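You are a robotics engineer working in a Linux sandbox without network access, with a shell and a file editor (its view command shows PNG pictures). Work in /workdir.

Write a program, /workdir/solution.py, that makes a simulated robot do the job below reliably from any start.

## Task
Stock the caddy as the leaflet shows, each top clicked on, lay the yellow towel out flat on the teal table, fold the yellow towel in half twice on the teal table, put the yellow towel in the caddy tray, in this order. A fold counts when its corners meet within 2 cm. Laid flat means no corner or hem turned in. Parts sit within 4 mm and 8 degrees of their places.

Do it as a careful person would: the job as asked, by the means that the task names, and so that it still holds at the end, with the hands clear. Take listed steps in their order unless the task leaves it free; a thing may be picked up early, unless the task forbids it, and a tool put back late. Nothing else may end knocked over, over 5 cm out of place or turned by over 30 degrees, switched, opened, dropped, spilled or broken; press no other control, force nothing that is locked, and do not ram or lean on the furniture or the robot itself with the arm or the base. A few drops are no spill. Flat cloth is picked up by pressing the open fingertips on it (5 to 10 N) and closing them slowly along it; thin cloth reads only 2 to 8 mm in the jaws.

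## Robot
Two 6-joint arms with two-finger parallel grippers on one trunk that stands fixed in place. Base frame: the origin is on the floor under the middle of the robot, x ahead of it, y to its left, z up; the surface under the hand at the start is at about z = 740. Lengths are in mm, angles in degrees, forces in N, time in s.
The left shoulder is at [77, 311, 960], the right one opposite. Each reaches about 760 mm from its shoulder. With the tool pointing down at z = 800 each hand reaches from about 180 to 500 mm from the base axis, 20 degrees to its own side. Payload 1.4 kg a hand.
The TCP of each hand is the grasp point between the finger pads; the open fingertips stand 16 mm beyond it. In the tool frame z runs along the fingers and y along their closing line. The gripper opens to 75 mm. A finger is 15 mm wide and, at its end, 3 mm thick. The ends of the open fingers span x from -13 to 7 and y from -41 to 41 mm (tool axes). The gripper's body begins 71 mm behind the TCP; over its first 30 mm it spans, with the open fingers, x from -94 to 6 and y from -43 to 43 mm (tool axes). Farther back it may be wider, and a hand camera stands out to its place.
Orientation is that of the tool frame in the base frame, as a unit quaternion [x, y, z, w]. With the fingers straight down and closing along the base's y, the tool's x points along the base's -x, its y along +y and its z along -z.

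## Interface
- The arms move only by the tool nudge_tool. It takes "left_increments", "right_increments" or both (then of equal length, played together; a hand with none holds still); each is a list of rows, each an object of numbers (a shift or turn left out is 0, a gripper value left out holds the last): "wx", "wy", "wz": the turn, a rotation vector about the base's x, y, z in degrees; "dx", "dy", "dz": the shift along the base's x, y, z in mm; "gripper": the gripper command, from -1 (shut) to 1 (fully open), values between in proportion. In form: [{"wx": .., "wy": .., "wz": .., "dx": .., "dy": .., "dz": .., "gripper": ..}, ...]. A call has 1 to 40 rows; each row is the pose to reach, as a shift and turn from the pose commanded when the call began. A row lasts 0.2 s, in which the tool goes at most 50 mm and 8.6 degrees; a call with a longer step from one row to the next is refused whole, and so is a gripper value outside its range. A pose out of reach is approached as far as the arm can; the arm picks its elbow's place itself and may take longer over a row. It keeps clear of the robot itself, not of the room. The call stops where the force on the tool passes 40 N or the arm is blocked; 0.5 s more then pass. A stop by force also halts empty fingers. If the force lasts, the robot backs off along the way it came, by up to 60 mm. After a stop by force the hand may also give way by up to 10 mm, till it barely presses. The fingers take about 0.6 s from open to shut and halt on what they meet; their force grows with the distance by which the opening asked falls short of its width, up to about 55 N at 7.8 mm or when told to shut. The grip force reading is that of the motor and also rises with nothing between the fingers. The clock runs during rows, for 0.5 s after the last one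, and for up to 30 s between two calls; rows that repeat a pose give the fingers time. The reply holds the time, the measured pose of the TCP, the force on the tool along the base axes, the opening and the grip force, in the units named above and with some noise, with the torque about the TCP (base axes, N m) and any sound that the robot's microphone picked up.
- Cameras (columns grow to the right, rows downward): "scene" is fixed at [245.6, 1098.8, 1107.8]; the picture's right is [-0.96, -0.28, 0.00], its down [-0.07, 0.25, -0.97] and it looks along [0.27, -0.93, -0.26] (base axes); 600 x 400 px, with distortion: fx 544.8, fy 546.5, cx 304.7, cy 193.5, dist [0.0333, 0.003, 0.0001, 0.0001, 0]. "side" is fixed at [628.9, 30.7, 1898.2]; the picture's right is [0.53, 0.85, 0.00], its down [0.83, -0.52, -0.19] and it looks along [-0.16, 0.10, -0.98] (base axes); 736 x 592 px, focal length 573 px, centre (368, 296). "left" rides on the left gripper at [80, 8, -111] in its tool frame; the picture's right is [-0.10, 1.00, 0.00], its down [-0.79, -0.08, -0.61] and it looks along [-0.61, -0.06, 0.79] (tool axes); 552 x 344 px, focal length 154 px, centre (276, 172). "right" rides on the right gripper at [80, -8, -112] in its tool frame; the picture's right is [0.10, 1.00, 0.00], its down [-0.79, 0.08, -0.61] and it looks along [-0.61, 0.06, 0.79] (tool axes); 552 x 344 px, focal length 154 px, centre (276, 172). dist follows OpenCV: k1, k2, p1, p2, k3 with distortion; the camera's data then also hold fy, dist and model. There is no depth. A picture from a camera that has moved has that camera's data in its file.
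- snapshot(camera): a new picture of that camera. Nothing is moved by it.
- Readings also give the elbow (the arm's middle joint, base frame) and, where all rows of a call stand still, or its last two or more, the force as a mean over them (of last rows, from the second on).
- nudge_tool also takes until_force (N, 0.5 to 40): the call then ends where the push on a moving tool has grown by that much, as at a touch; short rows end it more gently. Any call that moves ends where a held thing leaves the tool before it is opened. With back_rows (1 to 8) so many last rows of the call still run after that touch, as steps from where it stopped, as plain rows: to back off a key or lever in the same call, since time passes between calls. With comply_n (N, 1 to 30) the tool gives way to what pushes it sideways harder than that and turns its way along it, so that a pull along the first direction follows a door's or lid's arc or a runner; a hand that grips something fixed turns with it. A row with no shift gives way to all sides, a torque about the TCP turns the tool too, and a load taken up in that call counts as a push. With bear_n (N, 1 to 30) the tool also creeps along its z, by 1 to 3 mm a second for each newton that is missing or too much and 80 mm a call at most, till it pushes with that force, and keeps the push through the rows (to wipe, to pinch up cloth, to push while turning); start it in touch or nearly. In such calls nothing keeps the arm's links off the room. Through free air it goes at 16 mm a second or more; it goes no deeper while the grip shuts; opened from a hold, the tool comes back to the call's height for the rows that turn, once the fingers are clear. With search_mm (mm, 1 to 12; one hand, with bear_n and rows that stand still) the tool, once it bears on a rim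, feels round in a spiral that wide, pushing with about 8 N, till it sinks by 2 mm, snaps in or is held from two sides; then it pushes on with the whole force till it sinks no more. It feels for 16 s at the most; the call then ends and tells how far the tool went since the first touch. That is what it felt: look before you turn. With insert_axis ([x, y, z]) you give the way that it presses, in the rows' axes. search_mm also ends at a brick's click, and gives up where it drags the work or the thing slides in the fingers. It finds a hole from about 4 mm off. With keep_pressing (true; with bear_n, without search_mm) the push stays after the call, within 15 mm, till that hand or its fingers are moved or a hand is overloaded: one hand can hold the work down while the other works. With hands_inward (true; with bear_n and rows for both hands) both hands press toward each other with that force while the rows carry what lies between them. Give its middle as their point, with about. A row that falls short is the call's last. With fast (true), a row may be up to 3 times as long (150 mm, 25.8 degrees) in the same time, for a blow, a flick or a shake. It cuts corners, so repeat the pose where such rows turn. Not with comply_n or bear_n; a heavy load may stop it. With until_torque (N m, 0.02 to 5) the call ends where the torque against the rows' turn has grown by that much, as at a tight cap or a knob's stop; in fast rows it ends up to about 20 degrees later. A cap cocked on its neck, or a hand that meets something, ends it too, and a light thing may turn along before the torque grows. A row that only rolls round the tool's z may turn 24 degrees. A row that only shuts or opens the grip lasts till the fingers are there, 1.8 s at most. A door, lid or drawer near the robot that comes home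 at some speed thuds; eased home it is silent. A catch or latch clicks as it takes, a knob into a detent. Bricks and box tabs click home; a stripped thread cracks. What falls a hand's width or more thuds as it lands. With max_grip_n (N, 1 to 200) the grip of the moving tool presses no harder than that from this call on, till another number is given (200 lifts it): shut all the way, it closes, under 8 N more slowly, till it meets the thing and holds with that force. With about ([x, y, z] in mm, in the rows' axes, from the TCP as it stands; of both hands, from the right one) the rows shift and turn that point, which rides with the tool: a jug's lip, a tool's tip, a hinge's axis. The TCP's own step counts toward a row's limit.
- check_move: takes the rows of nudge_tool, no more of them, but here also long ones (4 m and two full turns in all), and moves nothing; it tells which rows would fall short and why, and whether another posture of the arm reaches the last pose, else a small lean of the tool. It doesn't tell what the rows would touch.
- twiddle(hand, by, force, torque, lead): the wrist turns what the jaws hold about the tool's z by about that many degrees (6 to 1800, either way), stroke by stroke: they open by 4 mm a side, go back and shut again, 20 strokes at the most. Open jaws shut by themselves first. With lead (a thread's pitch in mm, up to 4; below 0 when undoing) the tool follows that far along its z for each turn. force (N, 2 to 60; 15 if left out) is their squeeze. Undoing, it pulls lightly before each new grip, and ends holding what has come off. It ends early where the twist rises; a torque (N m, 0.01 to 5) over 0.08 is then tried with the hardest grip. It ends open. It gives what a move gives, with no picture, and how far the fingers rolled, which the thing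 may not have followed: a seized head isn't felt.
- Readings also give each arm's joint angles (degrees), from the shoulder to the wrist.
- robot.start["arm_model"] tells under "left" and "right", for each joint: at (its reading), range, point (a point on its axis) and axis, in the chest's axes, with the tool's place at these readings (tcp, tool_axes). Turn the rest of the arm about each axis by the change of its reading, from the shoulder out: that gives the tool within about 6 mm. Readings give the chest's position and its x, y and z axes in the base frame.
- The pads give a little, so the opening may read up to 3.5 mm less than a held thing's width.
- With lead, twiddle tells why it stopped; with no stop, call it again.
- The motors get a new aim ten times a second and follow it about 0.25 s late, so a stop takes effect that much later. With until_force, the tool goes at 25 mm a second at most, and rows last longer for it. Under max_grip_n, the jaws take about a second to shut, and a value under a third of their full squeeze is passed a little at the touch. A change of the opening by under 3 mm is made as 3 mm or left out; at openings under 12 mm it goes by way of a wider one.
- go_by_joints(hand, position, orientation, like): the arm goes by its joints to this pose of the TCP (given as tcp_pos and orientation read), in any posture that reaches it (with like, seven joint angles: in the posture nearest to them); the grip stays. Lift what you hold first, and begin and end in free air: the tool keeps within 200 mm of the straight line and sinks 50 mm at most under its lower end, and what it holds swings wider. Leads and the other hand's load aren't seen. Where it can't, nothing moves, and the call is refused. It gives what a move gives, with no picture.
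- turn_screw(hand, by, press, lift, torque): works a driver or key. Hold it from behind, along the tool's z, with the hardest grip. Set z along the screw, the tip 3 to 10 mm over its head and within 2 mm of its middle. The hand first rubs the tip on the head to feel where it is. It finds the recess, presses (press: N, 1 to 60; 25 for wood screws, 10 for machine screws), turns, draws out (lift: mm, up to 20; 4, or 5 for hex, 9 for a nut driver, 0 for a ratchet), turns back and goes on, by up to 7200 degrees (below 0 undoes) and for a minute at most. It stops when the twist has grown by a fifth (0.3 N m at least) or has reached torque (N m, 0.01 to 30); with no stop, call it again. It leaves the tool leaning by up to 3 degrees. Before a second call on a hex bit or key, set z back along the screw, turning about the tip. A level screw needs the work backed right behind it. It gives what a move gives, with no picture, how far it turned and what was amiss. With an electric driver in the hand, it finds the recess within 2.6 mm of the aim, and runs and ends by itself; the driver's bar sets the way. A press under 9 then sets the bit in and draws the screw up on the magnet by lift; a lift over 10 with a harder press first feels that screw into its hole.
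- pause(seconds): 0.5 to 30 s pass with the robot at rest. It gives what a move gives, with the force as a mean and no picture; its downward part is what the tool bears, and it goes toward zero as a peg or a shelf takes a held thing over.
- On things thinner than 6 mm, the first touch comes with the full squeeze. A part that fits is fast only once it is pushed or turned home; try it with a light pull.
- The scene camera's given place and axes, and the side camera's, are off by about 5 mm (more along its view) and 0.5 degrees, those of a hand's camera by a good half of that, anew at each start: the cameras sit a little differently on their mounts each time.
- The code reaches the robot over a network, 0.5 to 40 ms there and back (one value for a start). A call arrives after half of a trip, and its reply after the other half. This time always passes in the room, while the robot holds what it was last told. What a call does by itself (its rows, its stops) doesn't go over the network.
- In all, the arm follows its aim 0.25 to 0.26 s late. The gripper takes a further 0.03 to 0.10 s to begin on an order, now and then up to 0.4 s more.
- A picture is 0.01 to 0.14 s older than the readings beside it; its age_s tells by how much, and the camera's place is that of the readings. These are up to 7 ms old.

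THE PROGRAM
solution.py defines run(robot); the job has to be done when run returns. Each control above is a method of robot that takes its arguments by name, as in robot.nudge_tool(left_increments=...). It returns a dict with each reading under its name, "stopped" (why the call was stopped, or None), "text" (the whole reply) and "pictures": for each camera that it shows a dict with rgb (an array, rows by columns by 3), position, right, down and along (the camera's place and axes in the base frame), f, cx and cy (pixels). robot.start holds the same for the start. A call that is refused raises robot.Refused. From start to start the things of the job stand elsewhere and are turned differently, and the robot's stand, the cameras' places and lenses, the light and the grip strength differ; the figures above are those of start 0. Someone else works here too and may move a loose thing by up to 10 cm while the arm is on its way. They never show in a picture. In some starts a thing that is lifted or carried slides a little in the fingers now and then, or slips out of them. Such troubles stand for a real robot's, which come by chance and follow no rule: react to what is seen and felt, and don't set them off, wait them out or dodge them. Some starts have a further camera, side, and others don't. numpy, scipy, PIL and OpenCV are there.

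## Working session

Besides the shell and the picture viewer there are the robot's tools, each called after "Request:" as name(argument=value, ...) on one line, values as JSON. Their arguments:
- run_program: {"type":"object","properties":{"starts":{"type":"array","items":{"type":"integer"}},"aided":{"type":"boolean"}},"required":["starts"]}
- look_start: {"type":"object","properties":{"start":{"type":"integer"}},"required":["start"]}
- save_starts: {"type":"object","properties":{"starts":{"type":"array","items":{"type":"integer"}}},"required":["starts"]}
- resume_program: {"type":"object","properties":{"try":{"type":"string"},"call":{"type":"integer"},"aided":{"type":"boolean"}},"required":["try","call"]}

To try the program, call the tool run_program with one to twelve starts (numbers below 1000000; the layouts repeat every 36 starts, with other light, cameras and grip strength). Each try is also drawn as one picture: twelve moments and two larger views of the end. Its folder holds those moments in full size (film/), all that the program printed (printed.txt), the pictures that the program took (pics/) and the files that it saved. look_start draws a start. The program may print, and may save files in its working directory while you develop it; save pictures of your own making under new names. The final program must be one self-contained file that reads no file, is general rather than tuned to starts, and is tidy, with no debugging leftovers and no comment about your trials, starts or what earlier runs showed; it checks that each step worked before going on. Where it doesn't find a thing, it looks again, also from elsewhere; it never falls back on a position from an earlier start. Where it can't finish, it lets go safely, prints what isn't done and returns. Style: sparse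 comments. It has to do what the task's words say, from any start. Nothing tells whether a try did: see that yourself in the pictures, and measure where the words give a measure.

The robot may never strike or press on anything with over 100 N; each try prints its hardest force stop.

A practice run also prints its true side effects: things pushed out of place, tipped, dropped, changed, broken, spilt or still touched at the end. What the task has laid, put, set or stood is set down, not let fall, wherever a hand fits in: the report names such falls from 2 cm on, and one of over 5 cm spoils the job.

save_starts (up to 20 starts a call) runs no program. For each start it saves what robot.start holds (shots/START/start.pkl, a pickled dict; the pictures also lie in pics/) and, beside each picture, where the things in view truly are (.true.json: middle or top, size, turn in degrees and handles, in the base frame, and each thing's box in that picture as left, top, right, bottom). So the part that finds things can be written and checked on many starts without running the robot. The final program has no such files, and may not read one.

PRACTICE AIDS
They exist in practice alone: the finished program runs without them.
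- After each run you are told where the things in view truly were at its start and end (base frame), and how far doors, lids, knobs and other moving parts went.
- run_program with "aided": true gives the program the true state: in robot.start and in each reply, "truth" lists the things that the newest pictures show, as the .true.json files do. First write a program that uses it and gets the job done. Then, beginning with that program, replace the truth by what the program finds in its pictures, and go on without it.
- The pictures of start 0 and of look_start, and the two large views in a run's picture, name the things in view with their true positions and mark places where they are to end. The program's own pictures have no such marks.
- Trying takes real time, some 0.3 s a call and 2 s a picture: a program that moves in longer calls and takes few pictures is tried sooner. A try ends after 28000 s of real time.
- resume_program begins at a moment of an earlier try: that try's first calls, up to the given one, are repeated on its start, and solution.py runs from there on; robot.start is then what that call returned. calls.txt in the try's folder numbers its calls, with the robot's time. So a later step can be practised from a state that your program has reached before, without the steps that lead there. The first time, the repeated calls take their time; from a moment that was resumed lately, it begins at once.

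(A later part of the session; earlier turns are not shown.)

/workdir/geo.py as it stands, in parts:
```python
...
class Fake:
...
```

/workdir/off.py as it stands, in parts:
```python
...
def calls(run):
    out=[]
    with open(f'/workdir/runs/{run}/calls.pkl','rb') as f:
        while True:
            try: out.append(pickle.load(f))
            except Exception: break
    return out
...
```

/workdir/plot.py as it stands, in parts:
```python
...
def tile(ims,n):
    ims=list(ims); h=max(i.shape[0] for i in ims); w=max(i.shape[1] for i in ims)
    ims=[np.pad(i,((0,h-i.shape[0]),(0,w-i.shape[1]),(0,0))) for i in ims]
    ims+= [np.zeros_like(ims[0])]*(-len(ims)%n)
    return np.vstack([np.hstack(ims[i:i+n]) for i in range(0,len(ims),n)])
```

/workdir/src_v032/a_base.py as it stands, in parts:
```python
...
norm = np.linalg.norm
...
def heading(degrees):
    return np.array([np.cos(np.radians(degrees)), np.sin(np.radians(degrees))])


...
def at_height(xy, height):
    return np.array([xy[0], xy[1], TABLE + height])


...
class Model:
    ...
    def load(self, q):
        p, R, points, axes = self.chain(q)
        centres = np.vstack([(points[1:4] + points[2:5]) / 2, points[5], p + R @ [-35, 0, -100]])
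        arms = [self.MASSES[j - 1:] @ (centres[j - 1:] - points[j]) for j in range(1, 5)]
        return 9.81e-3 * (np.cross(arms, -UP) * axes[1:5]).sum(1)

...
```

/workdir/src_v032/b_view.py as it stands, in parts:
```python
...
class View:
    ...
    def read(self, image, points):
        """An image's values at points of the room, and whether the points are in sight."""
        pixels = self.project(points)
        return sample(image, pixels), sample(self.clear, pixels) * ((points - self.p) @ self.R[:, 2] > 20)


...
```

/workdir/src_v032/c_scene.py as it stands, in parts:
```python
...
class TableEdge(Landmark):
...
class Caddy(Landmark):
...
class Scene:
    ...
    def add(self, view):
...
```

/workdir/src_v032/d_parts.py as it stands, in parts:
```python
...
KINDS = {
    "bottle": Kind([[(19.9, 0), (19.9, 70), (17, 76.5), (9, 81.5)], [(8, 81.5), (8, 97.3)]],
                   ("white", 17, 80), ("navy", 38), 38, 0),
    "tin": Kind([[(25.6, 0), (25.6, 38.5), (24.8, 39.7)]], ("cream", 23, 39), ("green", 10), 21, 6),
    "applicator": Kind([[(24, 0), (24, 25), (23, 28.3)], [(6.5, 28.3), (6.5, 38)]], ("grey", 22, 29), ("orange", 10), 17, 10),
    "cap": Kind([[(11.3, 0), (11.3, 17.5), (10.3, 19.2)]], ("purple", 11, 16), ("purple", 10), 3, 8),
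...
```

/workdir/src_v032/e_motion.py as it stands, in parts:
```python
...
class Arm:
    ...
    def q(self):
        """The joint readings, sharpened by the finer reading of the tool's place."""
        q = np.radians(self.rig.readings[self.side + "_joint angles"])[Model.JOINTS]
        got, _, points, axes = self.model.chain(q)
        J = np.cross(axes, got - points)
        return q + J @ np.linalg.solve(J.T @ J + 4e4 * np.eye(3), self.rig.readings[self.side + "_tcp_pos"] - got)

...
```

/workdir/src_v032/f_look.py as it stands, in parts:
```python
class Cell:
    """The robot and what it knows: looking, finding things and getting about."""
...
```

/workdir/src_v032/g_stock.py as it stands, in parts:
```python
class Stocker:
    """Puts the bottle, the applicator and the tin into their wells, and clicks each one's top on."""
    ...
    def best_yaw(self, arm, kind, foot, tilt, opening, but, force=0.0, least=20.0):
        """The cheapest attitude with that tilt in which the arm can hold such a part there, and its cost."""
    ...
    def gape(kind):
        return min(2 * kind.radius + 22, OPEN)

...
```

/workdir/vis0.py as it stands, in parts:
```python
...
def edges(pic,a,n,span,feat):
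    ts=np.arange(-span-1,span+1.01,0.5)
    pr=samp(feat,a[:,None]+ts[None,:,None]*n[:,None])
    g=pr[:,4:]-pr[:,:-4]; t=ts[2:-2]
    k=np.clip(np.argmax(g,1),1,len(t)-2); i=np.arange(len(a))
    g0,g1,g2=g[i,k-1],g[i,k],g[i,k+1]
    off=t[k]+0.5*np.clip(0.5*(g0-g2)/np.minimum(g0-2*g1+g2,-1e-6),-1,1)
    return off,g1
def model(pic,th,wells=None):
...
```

```bash
cd /workdir; cat pics.py; python3 - <<'EOF'
import cv2,plot
ims=[cv2.imread(f'runs/033_start94/pics/{n}_left.png') for n in (172,177,182,189)]
cv2.imwrite('v/a.png',plot.tile([cv2.resize(i,None,fx=1.3,fy=1.3,interpolation=cv2.INTER_CUBIC) for i in ims],2))
EOF
python3 - <<'EOF'
import pickle,sys
f=open('/workdir/runs/033_start94/calls.pkl','rb'); n=-1
while True:
    try: name,args,r=pickle.load(f)
    except EOFError: break
    n+=1
    if 150<=n<=157: print(n,name,r.get('left_tcp_pos'),r.get('heard'),[ {k:v for k,v in t.items() if k in('centre','tilt','size')} for t in r.get('truth',[]) if t['name']=='wax tin'])
EOF
```

```text
import sys,glob,cv2,plot,os,numpy as np
# usage: pics.py cols width run:pattern[,pattern] ...   (hand pictures cropped to the middle)
cols,W=int(sys.argv[1]),int(sys.argv[2]); ims=[]
for a in sys.argv[3:]:
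    run,pat=a.split(':')
    for f in sorted(f for p in pat.split(',') for f in glob.glob(f'runs/{run}/[0-9][0-9][0-9][0-9]_{p}.png')):
        im=cv2.imread(f)
        if im.shape[1]==552: im=im[:300,126:426]
        elif 'scene' in f: im=im[40:300,170:430]
        elif os.environ.get('Z'): z=int(os.environ['Z']); im=im[z:-z,z:-z]
        im=cv2.resize(im,(W,W),interpolation=cv2.INTER_CUBIC if W>im.shape[0] else cv2.INTER_AREA)
        cv2.putText(im,run.split('start')[1]+':'+os.path.basename(f)[1:-4],(3,12),0,.42,(255,255,255)); ims.append(im)
cv2.imwrite('v/a.png',plot.tile(ims,cols))
150 snapshot None None [{'centre': [408.0, -58.0, 760.0], 'size': [52.0, 52.0, 40.0], 'tilt': 0}]
151 nudge_tool [401.3, -61.7, 789.2] None [{'centre': [404.0, -54.0, 766.0], 'size': [52.0, 52.0, 40.0], 'tilt': 1}]
152 nudge_tool [347.1, 36.2, 832.5] None [{'centre': [348.0, 42.0, 780.0], 'size': [52.0, 52.0, 40.0], 'tilt': 44}]
153 nudge_tool [347.1, 36.3, 863.0] None [{'centre': [348.0, 42.0, 780.0], 'size': [52.0, 52.0, 40.0], 'tilt': 44}]
154 nudge_tool [345.2, 38.6, 931.2] None [{'centre': [348.0, 42.0, 780.0], 'size': [52.0, 52.0, 40.0], 'tilt': 44}]
155 snapshot None None [{'centre': [348.0, 42.0, 780.0], 'size': [52.0, 52.0, 40.0], 'tilt': 44}]
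156 nudge_tool [247.5, 433.4, 938.0] None [{'centre': [348.0, 42.0, 780.0], 'size': [52.0, 52.0, 40.0], 'tilt': 44}]
157 nudge_tool [247.4, 433.4, 938.0] None [{'centre': [348.0, 42.0, 780.0], 'size': [52.0, 52.0, 40.0], 'tilt': 44}]
```

View /workdir/v/a.png

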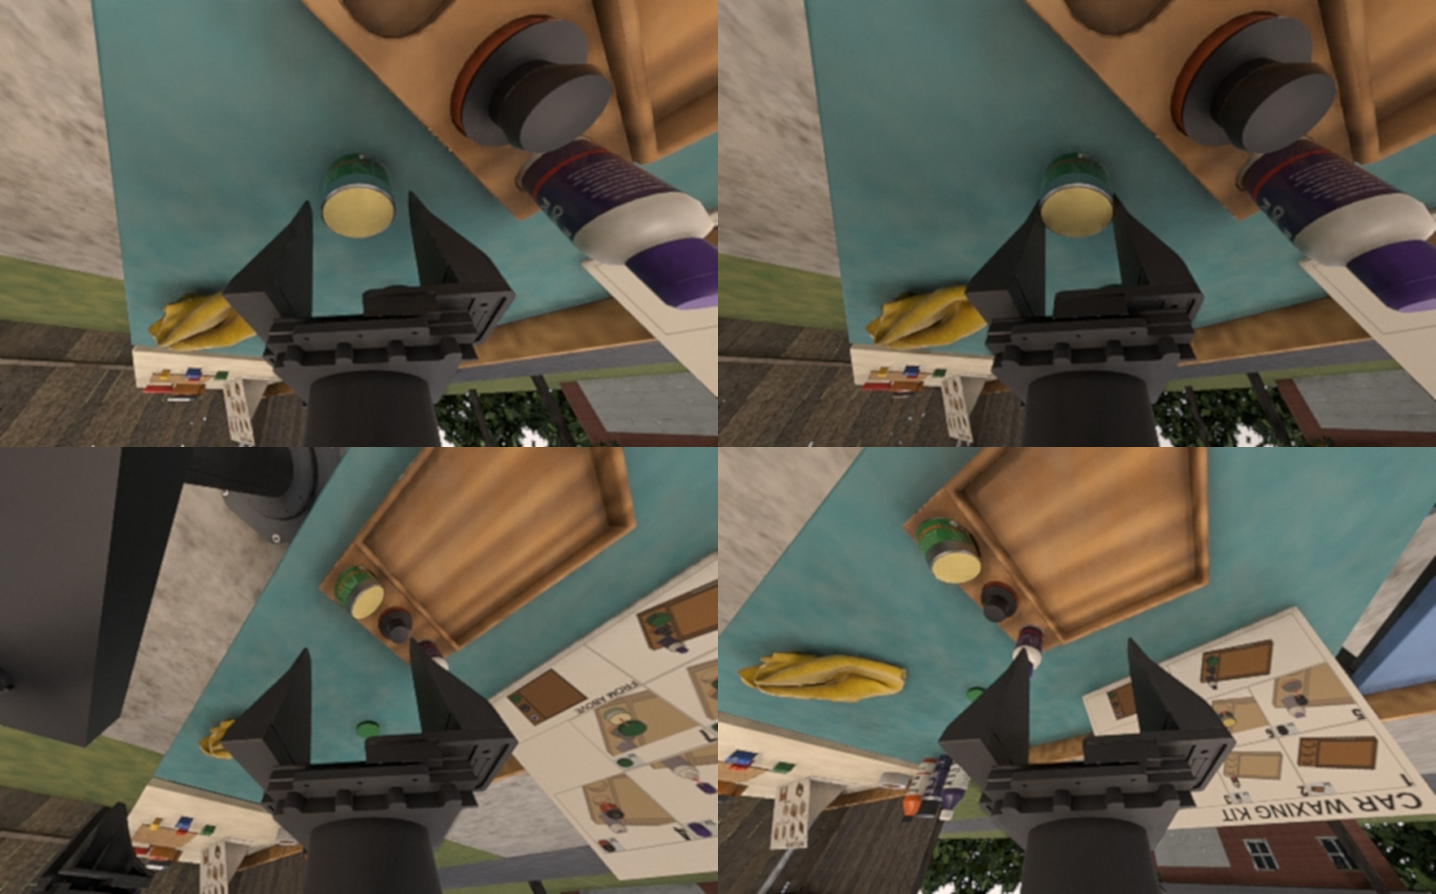

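```bash
cd /workdir; cat > t64.py <<'EOF'
import glob,pickle,re,os
N={'tin': 'wax tin', 'applicator': 'wax applicator', 'bottle': 'polish bottle', 'lid': 'wax tin lid', 'cap': 'polish cap', 'grip': 'applicator grip'}
tot=0; seen=set()
for run in sorted(glob.glob('runs/*')):
    if not os.path.exists(run+'/notes.txt'): continue
    t=open(run+'/notes.txt').read()
    s=run.split('start')[1]
    if 'placed tin' in t or 'LOST' in t: tot+=1; seen.add(s)
    for m in re.finditer(r'\[(\d+) \d+s \d+r\] LOST (\w+)',t):
        n=int(m[1]); out=''
        if os.path.exists(run+'/calls.pkl'):
            f=open(run+'/calls.pkl','rb'); k=-1
            while k<n+3:
                try: name,args,r=pickle.load(f)
                except EOFError: break
                k+=1
                if k in(n-1,n+2): out+=str([(q['centre'],q.get('tilt')) for q in r.get('truth',[]) if q['name']==N[m[2]]])
                if k==n: out+=' tcp %s %s '%(r.get('left_tcp_pos'),r.get('right_tcp_pos') if 0 else '')
        pr=open(run+'/printed.txt').read()[-70:].strip() if os.path.exists(run+'/printed.txt') else ''
        print(run[5:],n,m[2],out,pr)
print(tot,len(seen))
EOF
python3 t64.py; grep -c "held thing left" runs/0[23]*/notes.txt | grep -v ":0"
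```

```text
009_start110 156 tin [([630.0, -159.0, 761.0], 2)] tcp [250.4, 438.7, 942.5]  [([615.0, -149.0, 760.0], 0)] 
013_start22 32 bottle [([310.0, -46.0, 795.0], 1)] tcp [384.8, -29.9, 866.9]  [([365.0, -16.0, 760.0], 90)] Not done: the bottle is not to be found
026_start0 238 tin [([381.0, 107.0, 770.0], 1)] tcp [370.0, 140.6, 839.7]  [([367.0, 93.0, 760.0], 0)] it twice and put it in the tray (the towel would not come out right).
026_start4 152 tin [([388.0, -65.0, 764.0], 1)] tcp [399.3, -38.4, 842.3]  [([384.0, -69.0, 760.0], 0)] 
033_start79 128 tin [([390.0, 35.0, 768.0], 1)] tcp [382.8, 74.3, 861.4]  [([397.0, 39.0, 760.0], 0)] 
033_start94 152 tin [([404.0, -54.0, 766.0], 1)] tcp [347.1, 36.2, 832.5]  [([348.0, 42.0, 780.0], 44)] t, fold it twice and put it in the tray (the tin is not to be found).
83 56
runs/026_start0/notes.txt:1
runs/026_start4/notes.txt:1
runs/026_start5/notes.txt:1
runs/032_start63/notes.txt:1
runs/033_start79/notes.txt:1
runs/033_start94/notes.txt:1
runs/033_start99/notes.txt:1
```

```bash
cd /workdir; grep -h "SLID" runs/0[12389]*/notes.txt runs/009*/notes.txt | awk '{print $5}' | sort | uniq -c; grep "SLID" runs/0[123]*/notes.txt | sed 's/runs.//; s/.notes.txt//' | cut -c1-110 | head -40; python3 - <<'EOF'
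import pickle
for run,N in (('033_start79',128),('033_start94',152),('026_start4',152),('026_start0',238),('013_start22',32)):
    f=open(f'/workdir/runs/{run}/calls.pkl','rb'); n=-1
    while n<N:
        name,args,r=pickle.load(f); n+=1
        if n>=N-3 and name=='nudge_tool': 
            rows=args.get('left_increments') or args.get('right_increments'); s='left' if 'left_increments' in args else 'right'
            print(run,n,r['time'],r[s+'_tcp_pos'],r[s+'_grip_width'],r[s+'_gripper_force'],r['stopped'] and r['stopped'][:20],len(rows), [round(x['dz']) for x in rows] if n==N else '')
EOF
```

```text
      3 bottle
      5 cap
      6 grip
      3 tin
011_start107:[32 47s 80r] SLID bottle 0.94 [-0.9 -0.1 -1.4  2. ]
011_start109:[96 117s 211r] SLID grip 0.96 [-0.4 -0.   0.6  0.1]
011_start4:[158 200s 343r] SLID tin 0.87 [ 0.7 -0.6 -3.5  0.5]
013_start0:[57 82s 165r] SLID cap 0.96 [-0.1 -0.1  0.2  0.2]
013_start0:[119 160s 324r] SLID grip 0.69 [-0.8  0.3  0.4  0.5]
013_start15:[136 190s 382r] SLID grip 0.67 [-0.3 -0.1  0.2 -0. ]
013_start2:[118 168s 310r] SLID grip 0.79 [-0.1 -0.  -0.  -0.3]
013_start4:[62 92s 173r] SLID cap 0.87 [ 2.1  0.  -1.3  6.1]
026_start0:[33 49s 108r] SLID bottle 0.46 [ 1.5 -0.7 -0.5  1.7]
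026_start15:[117 170s 359r] SLID grip 0.72 [ 0.2 -0.1 -0.6 -0.6]
027_start10:[129 157s 392r] SLID tin 0.97 [-0.7 -0.1 -4.4  1.3]
032_start51:[127 183s 454r] SLID grip 0.69 [ 0.6 -0.1 -1.7 -1. ]
033_start73:[50 69s 155r] SLID cap 0.76 [ 0.  -0.1 -0.2 -0.1]
033_start79:[141 176s 410r] SLID tin 0.86 [-0.4 -0.2 -4.2  0.3]
033_start85:[58 74s 166r] SLID cap 0.96 [ 0.4  0.  -1.  -0.5]
033_start99:[50 78s 159r] SLID bottle 0.43 [ 1.9 -0.3  2.6 -1. ]
033_start79 125 159.2 [389.8, 30.0, 777.6] 50.4 52.3 None 6 
033_start79 127 160.2 [386.2, 32.8, 785.5] 50.4 52.4 None 2 
033_start79 128 162.2 [382.8, 74.3, 861.4] 0.0 30.9 stopped in row 5 (le 15 [24, 47, 71, 71, 71, 70, 70, 70, 70, 70, 70, 70, 50, 30, 30]
033_start94 149 214.0 [404.3, -65.3, 782.5] 50.7 55.1 None 6 
033_start94 151 215.1 [401.3, -61.7, 789.2] 50.7 56.2 None 2 
033_start94 152 218.0 [347.1, 36.2, 832.5] 0.0 35.7 stopped in row 10 (l 10 [24, 48, 73, 72, 72, 72, 71, 51, 31, 31]
026_start4 149 207.7 [388.9, -78.6, 779.7] 50.4 57.4 None 6 
026_start4 151 208.6 [385.6, -74.7, 783.9] 50.4 57.7 None 2 
026_start4 152 210.3 [399.3, -38.4, 842.3] 0.0 39.0 stopped in row 4 (le 13 [27, 55, 54, 54, 54, 53, 53, 52, 52, 52, 52, 32, 32]
026_start0 235 357.7 [380.8, 105.7, 776.9] 50.8 54.8 None 6 
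026_start0 237 358.7 [379.6, 106.9, 786.7] 50.8 54.5 None 2 
026_start0 238 360.4 [370.0, 140.6, 839.7] 0.0 33.5 stopped in row 4 (le 8 [25, 50, 50, 50, 50, 50, 30, 30]
013_start22 29 46.9 [310.7, -57.0, 798.2] 38.5 55.0 None 6 
013_start22 31 47.9 [308.2, -52.0, 804.2] 38.5 54.9 None 2 
013_start22 32 49.8 [384.8, -29.9, 866.9] 0.0 42.9 stopped in row 5 (le 11 [26, 53, 52, 52, 52, 52, 51, 51, 51, 31, 31]
```

```bash
cd /workdir; cat geo.py; cat src/a_base.py | sed -n 1,214p
```

```text
from off import *
import json
m=module(); m.note=lambda *a:None
class Fake:
    class Refused(Exception): pass
    def __init__(s,st): s.start=pickle.load(open(f'/workdir/shots/{st}/start.pkl','rb'))
def folder(cx,cy,st=0,back=160):
    c=m.Cell(Fake(st)); s=c.scene; s.caddy=m.Caddy((cx,cy)); s.leaflet=m.Leaflet((cx+back,cy+80))
    s.edges['near']=m.TableEdge((cx-169,0),(-1,0),1300)
    for n,f in (('bottle',11),('applicator',11),('tin',11),('cap',95),('grip',39),('lid',40)):
        base={'cap':'bottle','grip':'applicator','lid':'tin'}.get(n,n); s.parts[n]=m.Part(n,s.caddy.well(base),f)
    return m.Folder(c)
LAY=[(320,155),(320,305),(320,405),(370,155),(370,355),(420,155),(420,305),(420,405),(470,305),(470,355)]
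def side(xy,inward):
    b=m.bearing(inward); return m.Corner(np.array(xy,float),(m.heading(b-89),m.heading(b+89)),(80,80))
"""Stock the caddy, lay the towel flat, fold it twice and put it in the tray.

The hand cameras first calibrate both arms against the caddy and the table. All places are
in that calibrated frame (mm), with the table's top at z = TABLE.
"""
import copy
import itertools
import re

import cv2
import numpy as np

TABLE = 740.0
TIP = 16.0
OPEN = 75.0
UP = np.array([0.0, 0.0, 1.0])
DOWN = np.diag([-1.0, 1.0, -1.0])
norm = np.linalg.norm


class Failure(Exception):
    pass


def turn(vector):
    return cv2.Rodrigues(np.asarray(vector, float))[0]


def turn_of(rotation):
    return cv2.Rodrigues(np.ascontiguousarray(rotation))[0].ravel()


def unit(vector):
    return vector / (norm(vector, axis=-1, keepdims=True) + 1e-12)


def cross(a, b):
    return a[..., 0] * b[..., 1] - a[..., 1] * b[..., 0]


def heading(degrees):
    return np.array([np.cos(np.radians(degrees)), np.sin(np.radians(degrees))])


def bearing(vector):
    return float(np.degrees(np.arctan2(vector[1], vector[0])))


def wrap(degrees, period=360.0):
    return (degrees + period / 2) % period - period / 2


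def at_height(xy, height):
    return np.array([xy[0], xy[1], TABLE + height])


def attitude(yaw, tilt=0.0, lean=0.0):
    """The tool with its back toward yaw, its fingers swung that way by tilt and leftward by lean."""
    yaw, tilt, lean = np.radians([yaw, tilt, lean])
    return turn([0, 0, yaw]) @ turn([0, -tilt, 0]) @ turn([lean, 0, 0]) @ DOWN


def swung(R, way, degrees):
    """The attitude with its fingers swung that way."""
    return turn(np.radians(degrees) * np.array([way[1], -way[0], 0])) @ R


def rings(profile, count=40):
    angles = np.linspace(0, 2 * np.pi, count, endpoint=False)
    return np.vstack([np.c_[r * np.cos(angles), r * np.sin(angles), np.full(count, z)] for r, z in profile])


def line(a, b, count, margin=0.0):
    return np.asarray(a, float) + np.linspace(margin, 1 - margin, count)[:, None] * np.subtract(b, a)


def hand_points(opening):
    """Points on the fingers, the gripper's body, the wrist and the camera, in the tool frame."""
    points = []
    for z, front, thick in ((16, -8, 3), (7, -15, 5), (-4, -22, 7), (-14, -31, 10), (-24, -40, 14), (-39, -62, 20),
                            (-50, -92, 25), (-66, -92, 25)):
        points += [(x, side * (opening / 2 + y), z) for x in np.linspace(front, 5, 2 + (5 - front) // 14)
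                   for y in (0, thick) for side in (-1, 1)]
    points += [(x, y, z) for x in np.linspace(-94, 6, 7) for y in np.linspace(-45, 45, 6) for z in (-66, -90)]
    points += [(x, y, z) for x in (40, 72, 88, 104) for y in (-20, 0, 20) for z in (-102, -118, -134)]
    return np.vstack([points, rings([(32, -115), (32, -140), (32, -165)], 10) - [44, 0, 0],
                      rings([(50, -180), (50, -220)], 12) - [65, 0, 0]])


class Model:
    """An arm's kinematics, with the errors of its joint readings, its camera mount and its base."""

    JOINTS = [0, 1, 3, 4, 5, 6]
    # Joint offsets, mount shift, mount turn, base shift, base tilt, sag of four joints per N m.
    MEAN = np.r_[np.zeros(16), np.radians([-0.9, 0.04, 0.0, 0.35, 0.6])]
    SPREAD = np.r_[np.radians([0.5, 0.7, 0.7, 3, 3, 3]), 3.5, 3, 3.5, np.radians([0.35] * 3), 12, 4, 4,
                   np.radians([0.25, 0.4, 0.04, 0.04, 0.3, 0.4])]
    PLAY = np.radians([0.1, 0.05, 0.05, 0.07, 0.07, 0.07])
    MASSES = np.array([1.4, 1.0, 0.4, 0.4, 0.9])
    STIFFNESS = np.array([78.0, 78.0, 78.0, 11.0, 10.0, 10.0])

    def __init__(self, start, side):
        told, chest = start["arm_model"][side], np.array(start["chest position"]).round()
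        self.zero = np.radians(told["at"])[self.JOINTS]
        self.limits = np.radians(np.add(told["range"], [3, -3]))[self.JOINTS].T
        self.points = np.array(told["point"])[self.JOINTS] + chest
        self.axes = unit(np.array(told["axis"])[self.JOINTS])
        self.tcp = np.array(told["tcp"]) + chest
        self.frame = turn(turn_of(np.array(told["tool_axes"]).T))
        self.base = self.points[0]
        picture = start["pictures"][side]
        p, R = self.chain(np.radians(start[side + "_joint angles"])[self.JOINTS])[:2]
        self.mount = (picture["position"] - p) @ R
        self.mount_axes = R.T @ turn(turn_of(np.column_stack([picture[k] for k in ("right", "down", "along")])))
        self.errors = self.MEAN.copy()
        self.fingers = None

    def chain(self, q):
        R, t, points, axes = np.eye(3), np.zeros(3), [], []
        for point, axis, angle in zip(self.points, self.axes, q - self.zero):
            points.append(R @ point + t)
            axes.append(R @ axis)
            step = turn(axis * angle)
            t, R = t + R @ (point - step @ point), R @ step
        return R @ self.tcp + t, R @ self.frame, np.array(points), np.array(axes)

    def load(self, q):
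        p, R, points, axes = self.chain(q)
        centres = np.vstack([(points[1:4] + points[2:5]) / 2, points[5], p + R @ [-35, 0, -100]])
        arms = [self.MASSES[j - 1:] @ (centres[j - 1:] - points[j]) for j in range(1, 5)]
        return 9.81e-3 * (np.cross(arms, -UP) * axes[1:5]).sum(1)

    def offsets(self, q):
        return self.errors[:6] + np.r_[0, self.errors[17:] * self.load(q), 0]

    def tool(self, q):
        p, R = self.chain(q + self.offsets(q))[:2]
        tilt = turn([*self.errors[15:17], 0])
        return self.base + self.errors[12:15] + tilt @ (p - self.base), tilt @ R

    def eye(self):
        """The camera's place and axes in the tool frame."""
        return self.mount + self.errors[6:9], turn(self.errors[9:12]) @ self.mount_axes

    def camera(self, q):
        """The camera's pose, and how its shift and turn follow from the errors."""
        (p, R), (shift, axes) = self.tool(q), self.eye()
        place = p + R @ shift
        read, frame, points, spins = self.chain(q + self.errors[:6])
        joints = np.r_[np.cross(spins, read + frame @ shift - points).T, spins.T]
        slope = np.zeros((6, len(self.errors)))
        slope[:, :6], slope[:, 17:] = joints, joints[:, 1:5] * self.load(q)
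        slope[:3, 6:9], slope[3:, 9:12], slope[:3, 12:15] = R, R, np.eye(3)
        slope[:, 15:17] = np.r_[np.cross(np.eye(3)[:2], place - self.base).T, np.eye(3)[:, :2]]
        return place, R @ axes, slope

    def solve(self, p, R, limits, q=None):
        """Joint angles for a pose, and by how much they miss it. At a joint's end the attitude gives way first."""
        if q is None:
            radial, way = bearing(p - self.base), self.axes[0, 2]
            swing = np.degrees(np.arctan2(R[:2, 2] @ heading(radial), -R[2, 2]))
            q = np.radians([way * radial, 50, 90, 50 - swing, 90, way * wrap(radial + 90 - bearing(R[:, 1]))])
        for _ in range(40):
            q = np.clip(q, *limits)
            got, frame, points, axes = self.chain(q)
            miss = np.r_[p - got, 200 * turn_of(R @ frame.T)]
            J = np.r_[np.cross(axes, got - points).T, 200 * axes.T]
            step = np.linalg.solve(J.T @ J + 25 * np.eye(6), J.T @ miss)
            stuck = np.where(step < 0, q <= limits[0], q >= limits[1])
            if stuck.any():
                weights = np.repeat([1, 0.2], 3)
                J = J * weights[:, None] * ~stuck
                step = np.linalg.solve(J.T @ J + 25 * np.eye(6), J.T @ (weights * miss))
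            if norm(step) < 1e-4:
                break
            q = q + step * min(1, 0.4 / np.abs(step).max())
        return np.clip(q, *limits), norm(miss)

    def joints(self, p, R):
        """The joint readings that bring the tool to this pose, and by how much they miss it."""
        tilt = turn([*self.errors[15:17], 0])
        q, miss = self.solve(self.base + tilt.T @ (p - self.base - self.errors[12:15]), tilt.T @ R,
                             self.limits + self.errors[:6])
        return q - self.offsets(q - self.errors[:6]), miss

    def attainable(self, track):
        """The commanded (place, attitude, opening) items, kept within the joints' ranges."""
        q, items = None, []
        for p, R, opening in track:
            q, miss = self.solve(p, R, self.limits, q)
            items.append((p, R, opening) if miss < 0.5 else (*self.chain(q)[:2], opening))
        return items

    def bend(self, p, R):
        """The elbow's angle at this pose, or 0 where it is out of reach. A stretched arm shakes and reads badly."""
        q, miss = self.joints(p, R)
        return np.degrees(q[2]) * (miss < 0.5)

    def reaches(self, p, R, bend=25.0):
        return self.bend(p, R) > bend

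    def body(self, p, R):
        """Points on the hand and on the forearm at this pose."""
        elbow, wrist = self.chain(self.joints(p, R)[0])[2][2:4]
        around = rings([(70, 0), (45, 55), (45, -55)], 8)
        return np.vstack([p + hand_points(50) @ R.T, (line(elbow, wrist, 6)[:, None] + around).reshape(-1, 3)])

    def command(self, p, R, force=None):
        """The pose to ask for, so that the soft joints rest at (p, R) and push with that force."""
        q = self.joints(p, R)[0]
        if force is not None:
            got, _, points, axes = self.chain(q)
            q = q + 1e-3 * np.cross(axes, got - points) @ force / self.STIFFNESS
        return self.chain(q)[:2]
```

```bash
cd /workdir; cat src/b_view.py; cat off.py
```

```text
def finger(side, opening):
    """The corners of a finger in the tool frame."""
    corners = [(5, 0, 17), (-8, 0, 17), (5, 3, 17), (-8, 3, 17), (5, 8, -11), (-22, 0, -4), (-40, 0, -24),
               (5, 25, -52), (5, 25, -69), (5, 0, -69), (-60, 0, -69), (5, 5, -85)]
    return (np.array(corners, float) + [0, opening / 2, 0]) * [1, side, 1]


HAND = np.array([(x, y, z) for x, z in ((5, -57), (5, -90), (-20, -125), (-90, -125), (-90, -71))
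                 for y in (-45, 45)], float)


def sample(image, pixels):
    flat = np.asarray(pixels, np.float32).reshape(-1, 2) - 0.5
    padded = np.r_[flat, np.zeros((-len(flat) % 1024 + 1024, 2), np.float32)].reshape(-1, 1024, 2)
    values = cv2.remap(image, padded, None, cv2.INTER_LINEAR, borderMode=cv2.BORDER_CONSTANT)
    return values.reshape((-1,) + image.shape[2:])[:len(flat)].reshape(pixels.shape[:-1] + image.shape[2:])


def blur(image, sigma):
    return cv2.GaussianBlur(np.asarray(image, np.float32), (0, 0), sigma)


def disc(radius):
    size = 2 * int(round(radius)) + 1
    return cv2.getStructuringElement(cv2.MORPH_ELLIPSE, (size, size))


def mean_under(image, kernel):
    return cv2.filter2D(np.float32(image), -1, np.float32(kernel / kernel.sum()), borderType=cv2.BORDER_CONSTANT)


def paint(mask, pixels, value, grow=0):
    hull = cv2.convexHull(np.clip(pixels, -2000, 2000).round().astype(np.int32))
    cv2.fillConvexPoly(mask, hull, value)
    if grow:
        cv2.polylines(mask, [hull], True, value, 2 * grow)


def find_edges(image, at, normals, span, weights=None):
    """The strongest colour step across each point (toward the given colour, if any), and its size."""
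    steps = np.arange(-span - 1.5, span + 1.6, 0.5)
    profile = sample(image, at[:, None] + steps[:, None] * normals[:, None])
    jump, steps = profile[:, 4:] - profile[:, :-4], steps[2:-2]
    size = norm(jump, axis=2) / np.sqrt(3) if weights is None else jump @ weights
    best = np.argmax(size * np.exp(-0.25 * (steps / span) ** 2), axis=1)
    inner, rows = np.clip(best, 1, len(steps) - 2), np.arange(len(at))
    before, peak, after = (size[rows, inner + k] for k in (-1, 0, 1))
    offset = steps[inner] + 0.25 * np.clip((before - after) / np.minimum(before - 2 * peak + after, -1e-6), -2, 2)
    return at + offset[:, None] * normals, np.where(best == inner, peak, 0)


class Trunk:
    """The slab that carries the robot's shoulders."""

    FRONT, TOP, SIDE = 152.0, 885.0, 400.0

    @classmethod
    def gap(cls, points):
        return np.maximum(points[..., 0] - cls.FRONT, points[..., 2] - cls.TOP)

    @classmethod
    def hides(cls, eye, rays):
        x, y = (eye[k] + rays[..., k] * (cls.TOP - eye[2]) / np.minimum(rays[..., 2], -1e-3) for k in (0, 1))
        return (eye[2] > cls.TOP) & (x < cls.FRONT + 3) & (x > -200) & (np.abs(y) < cls.SIDE)


class View:
    """A picture of a hand camera, with its pose and the edges that were matched in it."""

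    TEAL = np.array([-0.31, -0.02])
    # Ranges of red, blue and lightness.
    SHADES = {"teal": ((-9, -0.16), (-0.15, 0.2), (-1.2, 9)), "wood": ((0.15, 0.6), (-0.7, -0.2), (-9, 9)),
              "yellow": ((-0.1, 0.45), (-9, -0.65), (-9, 9)), "cream": ((-0.14, 0.18), (-0.65, -0.22), (0.15, 9)),
              "white": ((-0.12, 0.15), (-0.2, 0.1), (-0.05, 9)), "grey": ((-0.12, 0.2), (-0.15, 0.1), (-9, -0.05)),
              "green": ((-9, -0.1), (-9, -0.16), (-9, 9)), "purple": ((0.05, 9), (0.3, 9), (-9, 9)),
              "black": ((-0.15, 0.2), (-0.2, 0.15), (-9, 0.3)), "navy": ((-0.15, 0.35), (0.15, 0.9), (-9, 0)),
              "orange": ((0.55, 9), (-9, -0.2), (-9, 9))}

    def __init__(self, model, q, opening, picture):
        self.model, self.q, self.opening = model, q, opening
        self.focal, self.centre = picture["f"], np.array([picture["cx"], picture["cy"]])
        self.rgb = picture["rgb"].astype(np.float32)
        self.play, self.marks = np.zeros(6), []
        self.place()
        self.mask_hand()
        self.classify()

    def place(self):
        p, R, self.slope = self.model.camera(self.q)
        self.p, self.R = p + self.play[:3], turn(self.play[3:]) @ R
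        joints = self.slope[:, :6] * self.model.PLAY
        self.slack = joints @ joints.T + np.diag([0.3] * 3 + [5e-4] * 3) ** 2

    def forget(self):
        self.rgb = self.clear = self.red = self.blue = self.light = self.teal = self.wood = None

    def pixels(self, seen):
        return self.centre + self.focal * seen[..., :2] / np.maximum(seen[..., 2:], 1)

    def project(self, points):
        return self.pixels((points - self.p) @ self.R)

    def project_tool(self, points):
        shift, axes = self.model.eye()
        return self.pixels((points - shift) @ axes)

    def rays(self, pixels):
        return (pixels - self.centre) / self.focal @ self.R[:, :2].T + self.R[:, 2]

    def tool(self):
        shift, axes = self.model.eye()
        R = self.R @ axes.T
        return self.p - R @ shift, R

    def gradient(self, points, normals):
        """How far each point's image moves along its normal per mm that the point moves."""
        seen = (points - self.p) @ self.R
        across = np.c_[normals, -(normals * seen[:, :2]).sum(1) / seen[:, 2]]
        return self.focal / seen[:, 2:] * across @ self.R.T

    def mask_hand(self):
        mask = np.zeros(self.rgb.shape[:2], np.uint8)
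        mask[3:-3, 3:-3] = 1
        for corners in (finger(-1, self.opening), finger(1, self.opening), HAND):
            paint(mask, self.project_tool(corners), 0, 10 if self.model.fingers is None else 2)
        rays = self.rays(np.dstack(np.meshgrid(np.arange(mask.shape[1]), np.arange(mask.shape[0]))))
        self.clear = (mask * ~Trunk.hides(self.p, rays)).astype(np.float32)

    def without(self, clouds):
        """The same view, blind where these convex things are."""
        view = copy.copy(self)
        view.clear = self.clear.copy()
        for cloud in clouds:
            if ((cloud - self.p) @ self.R[:, 2]).min() > 10:
                paint(view.clear, self.project(cloud), 0, 1)
        return view

    def classify(self):
        """Colours as log ratios to green, with the cast taken out by the table's own colour."""
        logs = np.log(blur(self.rgb, 0.7) + 4)
        red, blue, light = logs[..., 0] - logs[..., 1], logs[..., 2] - logs[..., 1], logs[..., 1]
        table = (red < -0.15) & (np.abs(blue) < 0.2) & (light > 3.8) & (self.clear > 0)
        cast, level = np.zeros(2), np.log(110)
        if table.sum() > 2000:
            cast, level = [np.median(red[table]), np.median(blue[table])] - self.TEAL, np.percentile(light[table], 70)
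        self.red, self.blue, self.light = red - np.float32(cast[0]), blue - np.float32(cast[1]), light - np.float32(level)
        self.teal, self.wood = self.shade("teal"), self.shade("wood")

    def shade(self, name):
        inside = np.ones(self.red.shape, bool)
        for channel, (low, high) in zip((self.red, self.blue, self.light), self.SHADES[name]):
            inside &= (channel > low) & (channel < high)
        if name == "black":
            inside |= self.light < -1.2
        return inside.astype(np.float32)

    def cloth(self):
        return np.float32((self.red > -0.12) & (self.blue < -0.3) & (self.red < -0.08 - 0.4 * self.blue))

    def warmth(self):
        """From 0 on the table to 1 on the towel, and in proportion on the edge between them."""
        return np.clip(0.5 + 2.5 * (np.exp(self.red) - np.exp(self.blue) - 0.1), 0, 1)

    def sees(self, points):
        return (sample(self.clear, self.project(points)) > 0.9) & ((points - self.p) @ self.R[:, 2] > 20)

    def across(self, points, tangents):
        at = self.project(points)
        along = unit(self.project(points + 0.5 * tangents) - at)
        return at, np.c_[-along[:, 1], along[:, 0]]

    def read(self, image, points):
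        """An image's values at points of the room, and whether the points are in sight."""
        pixels = self.project(points)
        return sample(image, pixels), sample(self.clear, pixels) * ((points - self.p) @ self.R[:, 2] > 20)


class Grid:
    """A patch of the table, rows along x and columns along y."""

    def __init__(self, low, high, step):
        self.low, self.step = np.array(low, float), step
        x, y = (np.arange(a, b, step) for a, b in zip(low, high))
        self.xy = np.stack(np.meshgrid(x, y, indexing="ij"), axis=-1).astype(np.float32)

    def points(self, height):
        return np.dstack([self.xy, np.full(self.xy.shape[:2], TABLE + height, np.float32)])

    def average(self, views, pick, height, doubt=0.2, radius=0.0):
        """The mean of what the views show on a level plane (or on the sides of cylinders with that radius),
        and how much of it they see."""
        points, total, weight = self.points(height), 0.0, 0.0
        for view in views:
            offset = view.p - points
            normals = unit(offset * [1, 1, 0]) if radius else UP
            values, seen = view.read(pick(view), points + radius * normals)
            facing = np.clip((unit(offset - radius * normals) * normals).sum(2), 0, 1)
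            seen = (seen * (300 / norm(offset, axis=2)) ** 2 * facing).astype(np.float32)
            total, weight = total + values * (seen if values.ndim == 2 else seen[..., None]), weight + seen
        share = weight + doubt + 1e-6
        return total / (share if total.ndim == 2 else share[..., None]), weight / share

    def best(self, score):
        cell = np.unravel_index(np.argmax(score), score.shape)
        return self.xy[cell].astype(float), float(score[cell])

    def patch(self, radius):
        reach = self.step * np.ceil(radius / self.step)
        return Grid((-reach, -reach), (reach + self.step / 2, reach + self.step / 2), self.step).xy

    def cells(self, xy):
        return ((np.asarray(xy) - self.low) / self.step)[..., ::-1]


def fit_fingers(views):
    """Finds the open fingers in the mean of the views: the fingertips' middle in the camera's frame."""
    view, image = views[0], np.mean([view.rgb for view in views], axis=0)
    inner = np.array([(-8.8, 0.8, 14.5), (-22.8, 0.8, -4.5), (-40.8, 0.8, -24.5)], float)
    outer = np.array([(4.2, 3.8, 14.5), (4.2, 8.6, -11.5), (4.2, 24.3, -48.5)], float)
    points, tangents = [], []
    for side in (-1, 1):
        for edge, way in ((inner, 1), (outer, -1)):
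            edge = (edge + [0, view.opening / 2, 0]) * [1, side, 1]
            for a, b in zip(edge, edge[1:]):
                points.append(line(a, b, 10, 0.1))
                tangents.append(np.tile(unit(b - a) * side * way, (10, 1)))
    shift, axes = view.model.eye()
    points, tangents = (np.vstack(points) - shift) @ axes, np.vstack(tangents) @ axes
    along = unit(view.pixels(points + tangents) - view.pixels(points))
    normals, moved = np.c_[-along[:, 1], along[:, 0]], np.zeros(3)
    for span in (14, 10, 6, 4, 3, 2, 2):
        seen = points + moved
        at = view.pixels(seen)
        found, size = find_edges(image, at, normals, span, np.array([0, 0.5, 0.5]))
        miss = ((found - at) * normals).sum(1)
        J = view.focal / seen[:, 2:] * np.c_[normals, -(normals * seen[:, :2]).sum(1) / seen[:, 2]]
        weight = (size > 5) / (1 + (miss / (0.4 * span)) ** 2)
        moved = moved + np.linalg.solve(J.T @ (J * weight[:, None]) + 0.02 * np.eye(3), J.T @ (weight * miss))
    if np.mean((size > 5) & (np.abs(miss) < 1)) > 0.6:
        view.model.fingers = (np.zeros(3) - shift) @ axes + moved
import os; os.environ['OMP_NUM_THREADS']='1'; os.environ['OPENBLAS_NUM_THREADS']='1'
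import build,types,pickle,sys,numpy as np,cv2
def module(tail=None):
    m=types.ModuleType('sol'); t=build.text(tail=tail); open('/tmp/sol_off.py','w').write(t); exec(compile(t,'/tmp/sol_off.py','exec'),m.__dict__); return m
def calls(run):
    out=[]
    with open(f'/workdir/runs/{run}/calls.pkl','rb') as f:
        while True:
            try: out.append(pickle.load(f))
            except Exception: break
    return out
def decode(r):
    r=dict(r); r['pictures']={k:dict(p,rgb=cv2.imdecode(p['rgb'],1)) for k,p in r.get('pictures',{}).items()}; return r
class End(BaseException): pass
class Replay:
    class Refused(Exception): pass
    def __init__(s,run,m,stop=None):
        s.c=calls(run); s.m=m; s.start=decode(s.c[0][2]); s.i=0; s.stop=stop or len(s.c); m.DEV['n']=0; s.see(s.start)
    def see(s,r):
        if 'truth' in r: s.m.DEV['truth']={t['name']:t for t in r['truth']}
        s.m.DEV['time']=r.get('time',s.m.DEV['time'])
    def __getattr__(s,name):
        def call(**a):
            s.i+=1; s.m.DEV['n']=s.i
            if s.i>=min(s.stop+1,len(s.c)): raise End('end')
            n,aa,r=s.c[s.i]
            if n!=name or aa.get('camera')!=a.get('camera'): raise End(f'diverged at {s.i}: {n} vs {name}')
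            if 'refused' in r: raise s.Refused(r['refused'])
            s.see(r); return decode(r)
        return call
```

```bash
cd /workdir; cat > t65.py <<'EOF'
# moved parts: where they went
import glob,pickle,re,os,numpy as np
N={'tin': 'wax tin', 'applicator': 'wax applicator', 'bottle': 'polish bottle', 'lid': 'wax tin lid', 'cap': 'polish cap', 'grip': 'applicator grip'}
seen=set(); tot=set()
for run in sorted(glob.glob('runs/*')):
    if not os.path.exists(run+'/notes.txt'): continue
    t=open(run+'/notes.txt').read(); s=run.split('start')[1]
    if 'placed tin' in t: tot.add(s)
    for m in re.finditer(r'\[(\d+) \d+s \d+r\] look (\w+) ([\d.]+) \[[^\]]*\] true-est \[([^\]]*)\]',t):
        d=np.array([float(x) for x in m[4].split()])
        if np.hypot(*d[:2])>15 and (s,m[2]) not in seen and os.path.exists(run+'/calls.pkl'):
            seen.add((s,m[2])); n=int(m[1]); f=open(run+'/calls.pkl','rb')
            for k in range(n+1): name,args,r=pickle.load(f)
            c=[q['centre'] for q in r.get('truth',[]) if q['name']==N[m[2]]]
            if c:
                c=np.array(c[0]); R=lambda c:min(np.linalg.norm(c[:2]-[60,y]) for y in(300,-300))
                print(run[5:],m[2],c,d.round(),'r %d -> %d'%(R(c-d),R(c)))
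print(len(tot))
EOF
python3 t65.py; cat > t66.py <<'EOF'
from geo import *
c=m.Cell(Fake(0)); s=c.scene; s.caddy=m.Caddy((470,355)); s.edges['near']=m.TableEdge((301,0),(-1,0),1300); st=m.Stocker(c)
print(c.left.model.base)
for n,k in m.KINDS.items():
    for least in (20,8):
        best=None
        for r in range(620,780,5):
            xy=c.left.model.base[:2]+r*m.heading(-20)
            ok=[t for t in (38,43,48,53,58,63,68) if st.best_yaw(c.left,k,m.at_height(xy,0),t,st.gape(k),[],least=least)[1] is not None]
            if ok: best=(r,ok)
        print(n,least,best)
EOF
python3 t66.py
```

```text
009_start0 lid [654. -31. 746.] [ 52. -11.  -0.] r 609 -> 652
009_start104 lid [654. -10. 746.] [15.  8. -0.] r 643 -> 661
009_start105 lid [572. -31. 747.] [ 40. -10.   0.] r 548 -> 578
009_start108 cap [321. -75. 750.] [-45. -32.   0.] r 399 -> 344
009_start110 grip [ 577. -150.  754.] [  4. -64.   0.] r 555 -> 538
011_start102 lid [495. -51. 746.] [-45. -32.  -0.] r 555 -> 501
011_start15 cap [358. -38. 750.] [62. 25.  0.] r 334 -> 396
011_start20 tin [385.  56. 760.] [48. 33.  0.] r 391 -> 406
011_start4 cap [348.  72. 750.] [-10.  66.   0.] r 418 -> 367
013_start0 grip [457. 130. 754.] [ 8. 46.  0.] r 444 -> 431
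013_start5 applicator [624. -32. 759.] [ 22. -43.   0.] r 614 -> 624
013_start6 cap [303.  16. 750.] [53. 25.  0.] r 347 -> 373
026_start27 tin [598.  97. 760.] [ 40. -48.   0.] r 521 -> 575
026_start3 cap [423.  -6. 750.] [54. -4.  0.] r 429 -> 467
027_start16 grip [ 226. -112.  754.] [-7. 55.  0.] r 218 -> 250
027_start20 applicator [343. 166. 759.] [ 37. -38.   0.] r 264 -> 313
027_start28 tin [501.   6. 760.] [-20. -32.   0.] r 530 -> 530
027_start9 tin [322.  39. 760.] [-78.   1.   0.] r 429 -> 369
033_start100 tin [510.  24. 760.] [-11. -12.   0.] r 531 -> 527
033_start100 lid [731. 105. 746.] [85. 38. -0.] r 631 -> 698
033_start141 applicator [451. -40. 759.] [ 70. -42.   0.] r 437 -> 469
033_start73 lid [328.  35. 746.] [-42.  40.  -0.] r 428 -> 376
033_start79 applicator [257.  80. 759.] [-25. -62.   0.] r 272 -> 295
033_start87 grip [ 201. -136.  754.] [ -2. -63.   0.] r 268 -> 216
033_start99 bottle [444. 149. 789.] [-21.   8.   0.] r 435 -> 412
55
[ 60.  300.  919.1]
bottle 20 (725, [63])
bottle 8 (730, [63])
tin 20 (700, [53])
tin 8 (705, [53])
applicator 20 (705, [53])
applicator 8 (705, [53])
cap 20 (690, [48])
cap 8 (690, [48])
lid 20 (690, [48])
lid 8 (690, [48])
grip 20 (685, [48])
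grip 8 (685, [48])
```

```bash
cd /workdir; sed -n 1,280p src/c_scene.py | grep -n "class \|def " ; sed -n '/^class Landmark/,/^class Caddy/p' src/c_scene.py | head -50; sed -n '/def gap/,/+8p/p' src/c_scene.py | head -14; sed -n '/def obstacles/,/^    def add/p' src/c_scene.py | head -40
```

```text
6:class Landmark:
11:    def __init__(self, xy, yaw=0.0):
16:    def xy(self):
19:    def world(self, local):
22:    def local(self, points):
25:    def slope(self, points, gradient):
28:    def border(self, view):
32:    def match(self, view, span):
42:    def accepts(self, view, inside):
46:class TableEdge(Landmark):
47:    def __init__(self, xy, outward, length):
51:    def border(self, view):
59:class Caddy(Landmark):
66:    def __init__(self, xy, yaw=0.0):
70:    def well(self, name):
73:    def border(self, view):
85:    def accepts(self, view, inside):
88:    def gap(self, points):
95:    def match(self, view, span):
107:    def refine(self, views):
119:    def search(cls, views, yaws=(0,)):
131:def support(view, match, within=1.2):
138:def equations(view, points, normals, found, trust, scale=0.6):
145:class Scene:
148:    def __init__(self, models):
155:    def landmarks(self):
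158:    def obstacles(self, *but):
162:    def doubt(self, view):
173:    def scatter(self, view, doubt):
192:    def register(self, view):
212:    def mark(view, landmark, match):
218:    def add(self, view):
227:    def adjust(self, rounds=2):
237:            def include(where, J, weight, miss):
264:    def find_table(self, views):
269:        def rise(axis, sign, part):
class Landmark:
    """Something at rest on the table, with a place (x, y, yaw) that the pictures refine."""

    SPREAD = np.array([40.0, 40.0, 1e-4])

    def __init__(self, xy, yaw=0.0):
        self.pose = np.array([xy[0], xy[1], yaw], float)
        self.first = self.pose.copy()

    @property
    def xy(self):
        return self.pose[:2].copy()

    def world(self, local):
        return np.asarray(local, float) @ turn([0, 0, self.pose[2]]).T + at_height(self.pose, 0)

    def local(self, points):
        return (points - at_height(self.pose, 0)) @ turn([0, 0, self.pose[2]])

    def slope(self, points, gradient):
        return np.c_[gradient[:, :2], (gradient * np.cross(UP, points - at_height(self.pose, 0))).sum(1)]

    def border(self, view):
        """Points, tangents and trust along the thing's border with the teal top."""
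        return np.zeros((0, 3)), np.zeros((0, 3)), np.zeros(0)

    def match(self, view, span):
        """Model points in sight, their normals, the edges found there and the trust in each."""
        points, tangents, trust = self.border(view)
        seen = view.sees(points)
        points, trust, (at, normals) = points[seen], trust[seen], view.across(points[seen], tangents[seen])
        found, size = find_edges(view.rgb, at, normals, span, TOWARD_TEAL)
        good = (size > 8) & (sample(view.teal, found + 2.5 * normals) > 0.5)
        good &= sample(view.clear, found - 3 * normals) > 0.9
        return points, normals, found, trust * good * self.accepts(view, found - 2 * normals)

    def accepts(self, view, inside):
        return sample(view.teal, inside) < 0.5


class TableEdge(Landmark):
    def __init__(self, xy, outward, length):
        super().__init__(xy)
        self.outward, self.length = np.array([*outward, 0.0]), length

    def border(self, view):
        along = np.cross(self.outward, UP)
        points = self.world(line(-along * self.length / 2, along * self.length / 2, int(self.length / 20)))
        above = (self.world(np.zeros(3)) - view.p) @ self.outward > 15
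        points = points[above & (norm(points - view.p, axis=1) < 750)]
    def gap(self, points):
        local = self.local(points)
        block = (np.abs(local) - [*self.HALF, self.BLOCK + 1]).max(-1)
        aside = np.abs(local - self.TRAY)[..., :2].max(-1)
        solid = np.minimum(block, np.maximum(aside - 113, local[..., 2] - self.WALL - 1.5))
        return np.maximum(solid, np.minimum(102 - aside, local[..., 2] - self.FLOOR))

    def match(self, view, span):
        matches = [super().match(view, span)]
        for name, (_, _, radius) in self.WELLS.items():
            if span <= 3 and name not in self.filled and norm(self.well(name) - view.p) < 420:
                rim = rings([(radius, 0)], 24)
                rim = rim[view.sees(rim + self.well(name))]
                at, normals = view.across(rim + self.well(name), np.cross(UP, rim) / radius)
    def obstacles(self, *but):
        things = [Trunk, self.caddy, self.leaflet, self.towel, *self.parts.values()]
        return [thing for thing in things if thing is not None and thing not in but]

    def doubt(self, view):
        """The covariance of the view's pose against the caddy."""
        if self.covariance is None:
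            spread = view.slope * view.model.SPREAD
            return spread @ spread.T + np.diag([20.0, 20.0, 0, 0, 0, 0]) ** 2 + view.slack
        anchor = self.caddy if self.caddy in self.columns else self.views[0].marks[0][0]
        J = np.zeros((6, len(self.covariance)))
        J[:, self.columns[view.model]] = view.slope
        J[:2, self.columns[anchor]] = -np.eye(3)[:2]
        return J @ self.covariance @ J.T + view.slack

    def scatter(self, view, doubt):
        """Tries many poses for a view whose pose is still far off, and keeps the best."""
        points, tangents, _ = (np.concatenate(c) for c in zip(*(m.border(view) for m in self.landmarks())))
        seen = view.sees(points)
        if seen.sum() < 15:
            return
        normals, offsets = view.across(points[seen], tangents[seen])[1], points[seen] - view.p
        root, mean, spread = np.linalg.cholesky(doubt), np.zeros(6), 1.3 * np.eye(6)
        for sigma in (5, 4, 3, 2, 1.5, 1.2):
            teal, draws = blur(view.teal, sigma), mean + self.random.standard_normal((500, 6)) @ spread.T
            moves = draws @ root.T
            frames = np.array([turn(move[3:]) @ view.R for move in moves])
            at = view.pixels((offsets - moves[:, None, :3]) @ frames)
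            score = (sample(teal, at + 1.5 * sigma * normals) - sample(teal, at - 1.5 * sigma * normals)).sum(1)
            elite = draws[np.argsort(0.3 * (draws ** 2).sum(1) - score)[:30]]
            mean, spread = elite.mean(0), np.linalg.cholesky(1.5 * np.cov(elite.T) + 1e-3 * np.eye(6))
        view.play = root @ mean
        view.place()

    def register(self, view):
        """Finds the view's pose from the things in it, and leaves out those that aren't where they were."""
        doubt = 2 * self.doubt(view)
        blur_px = view.focal * np.sqrt(np.trace(doubt[3:, 3:]) + np.trace(doubt[:3, :3]) / 300 ** 2)
        if blur_px > 3.5:
            self.scatter(view, doubt)
```

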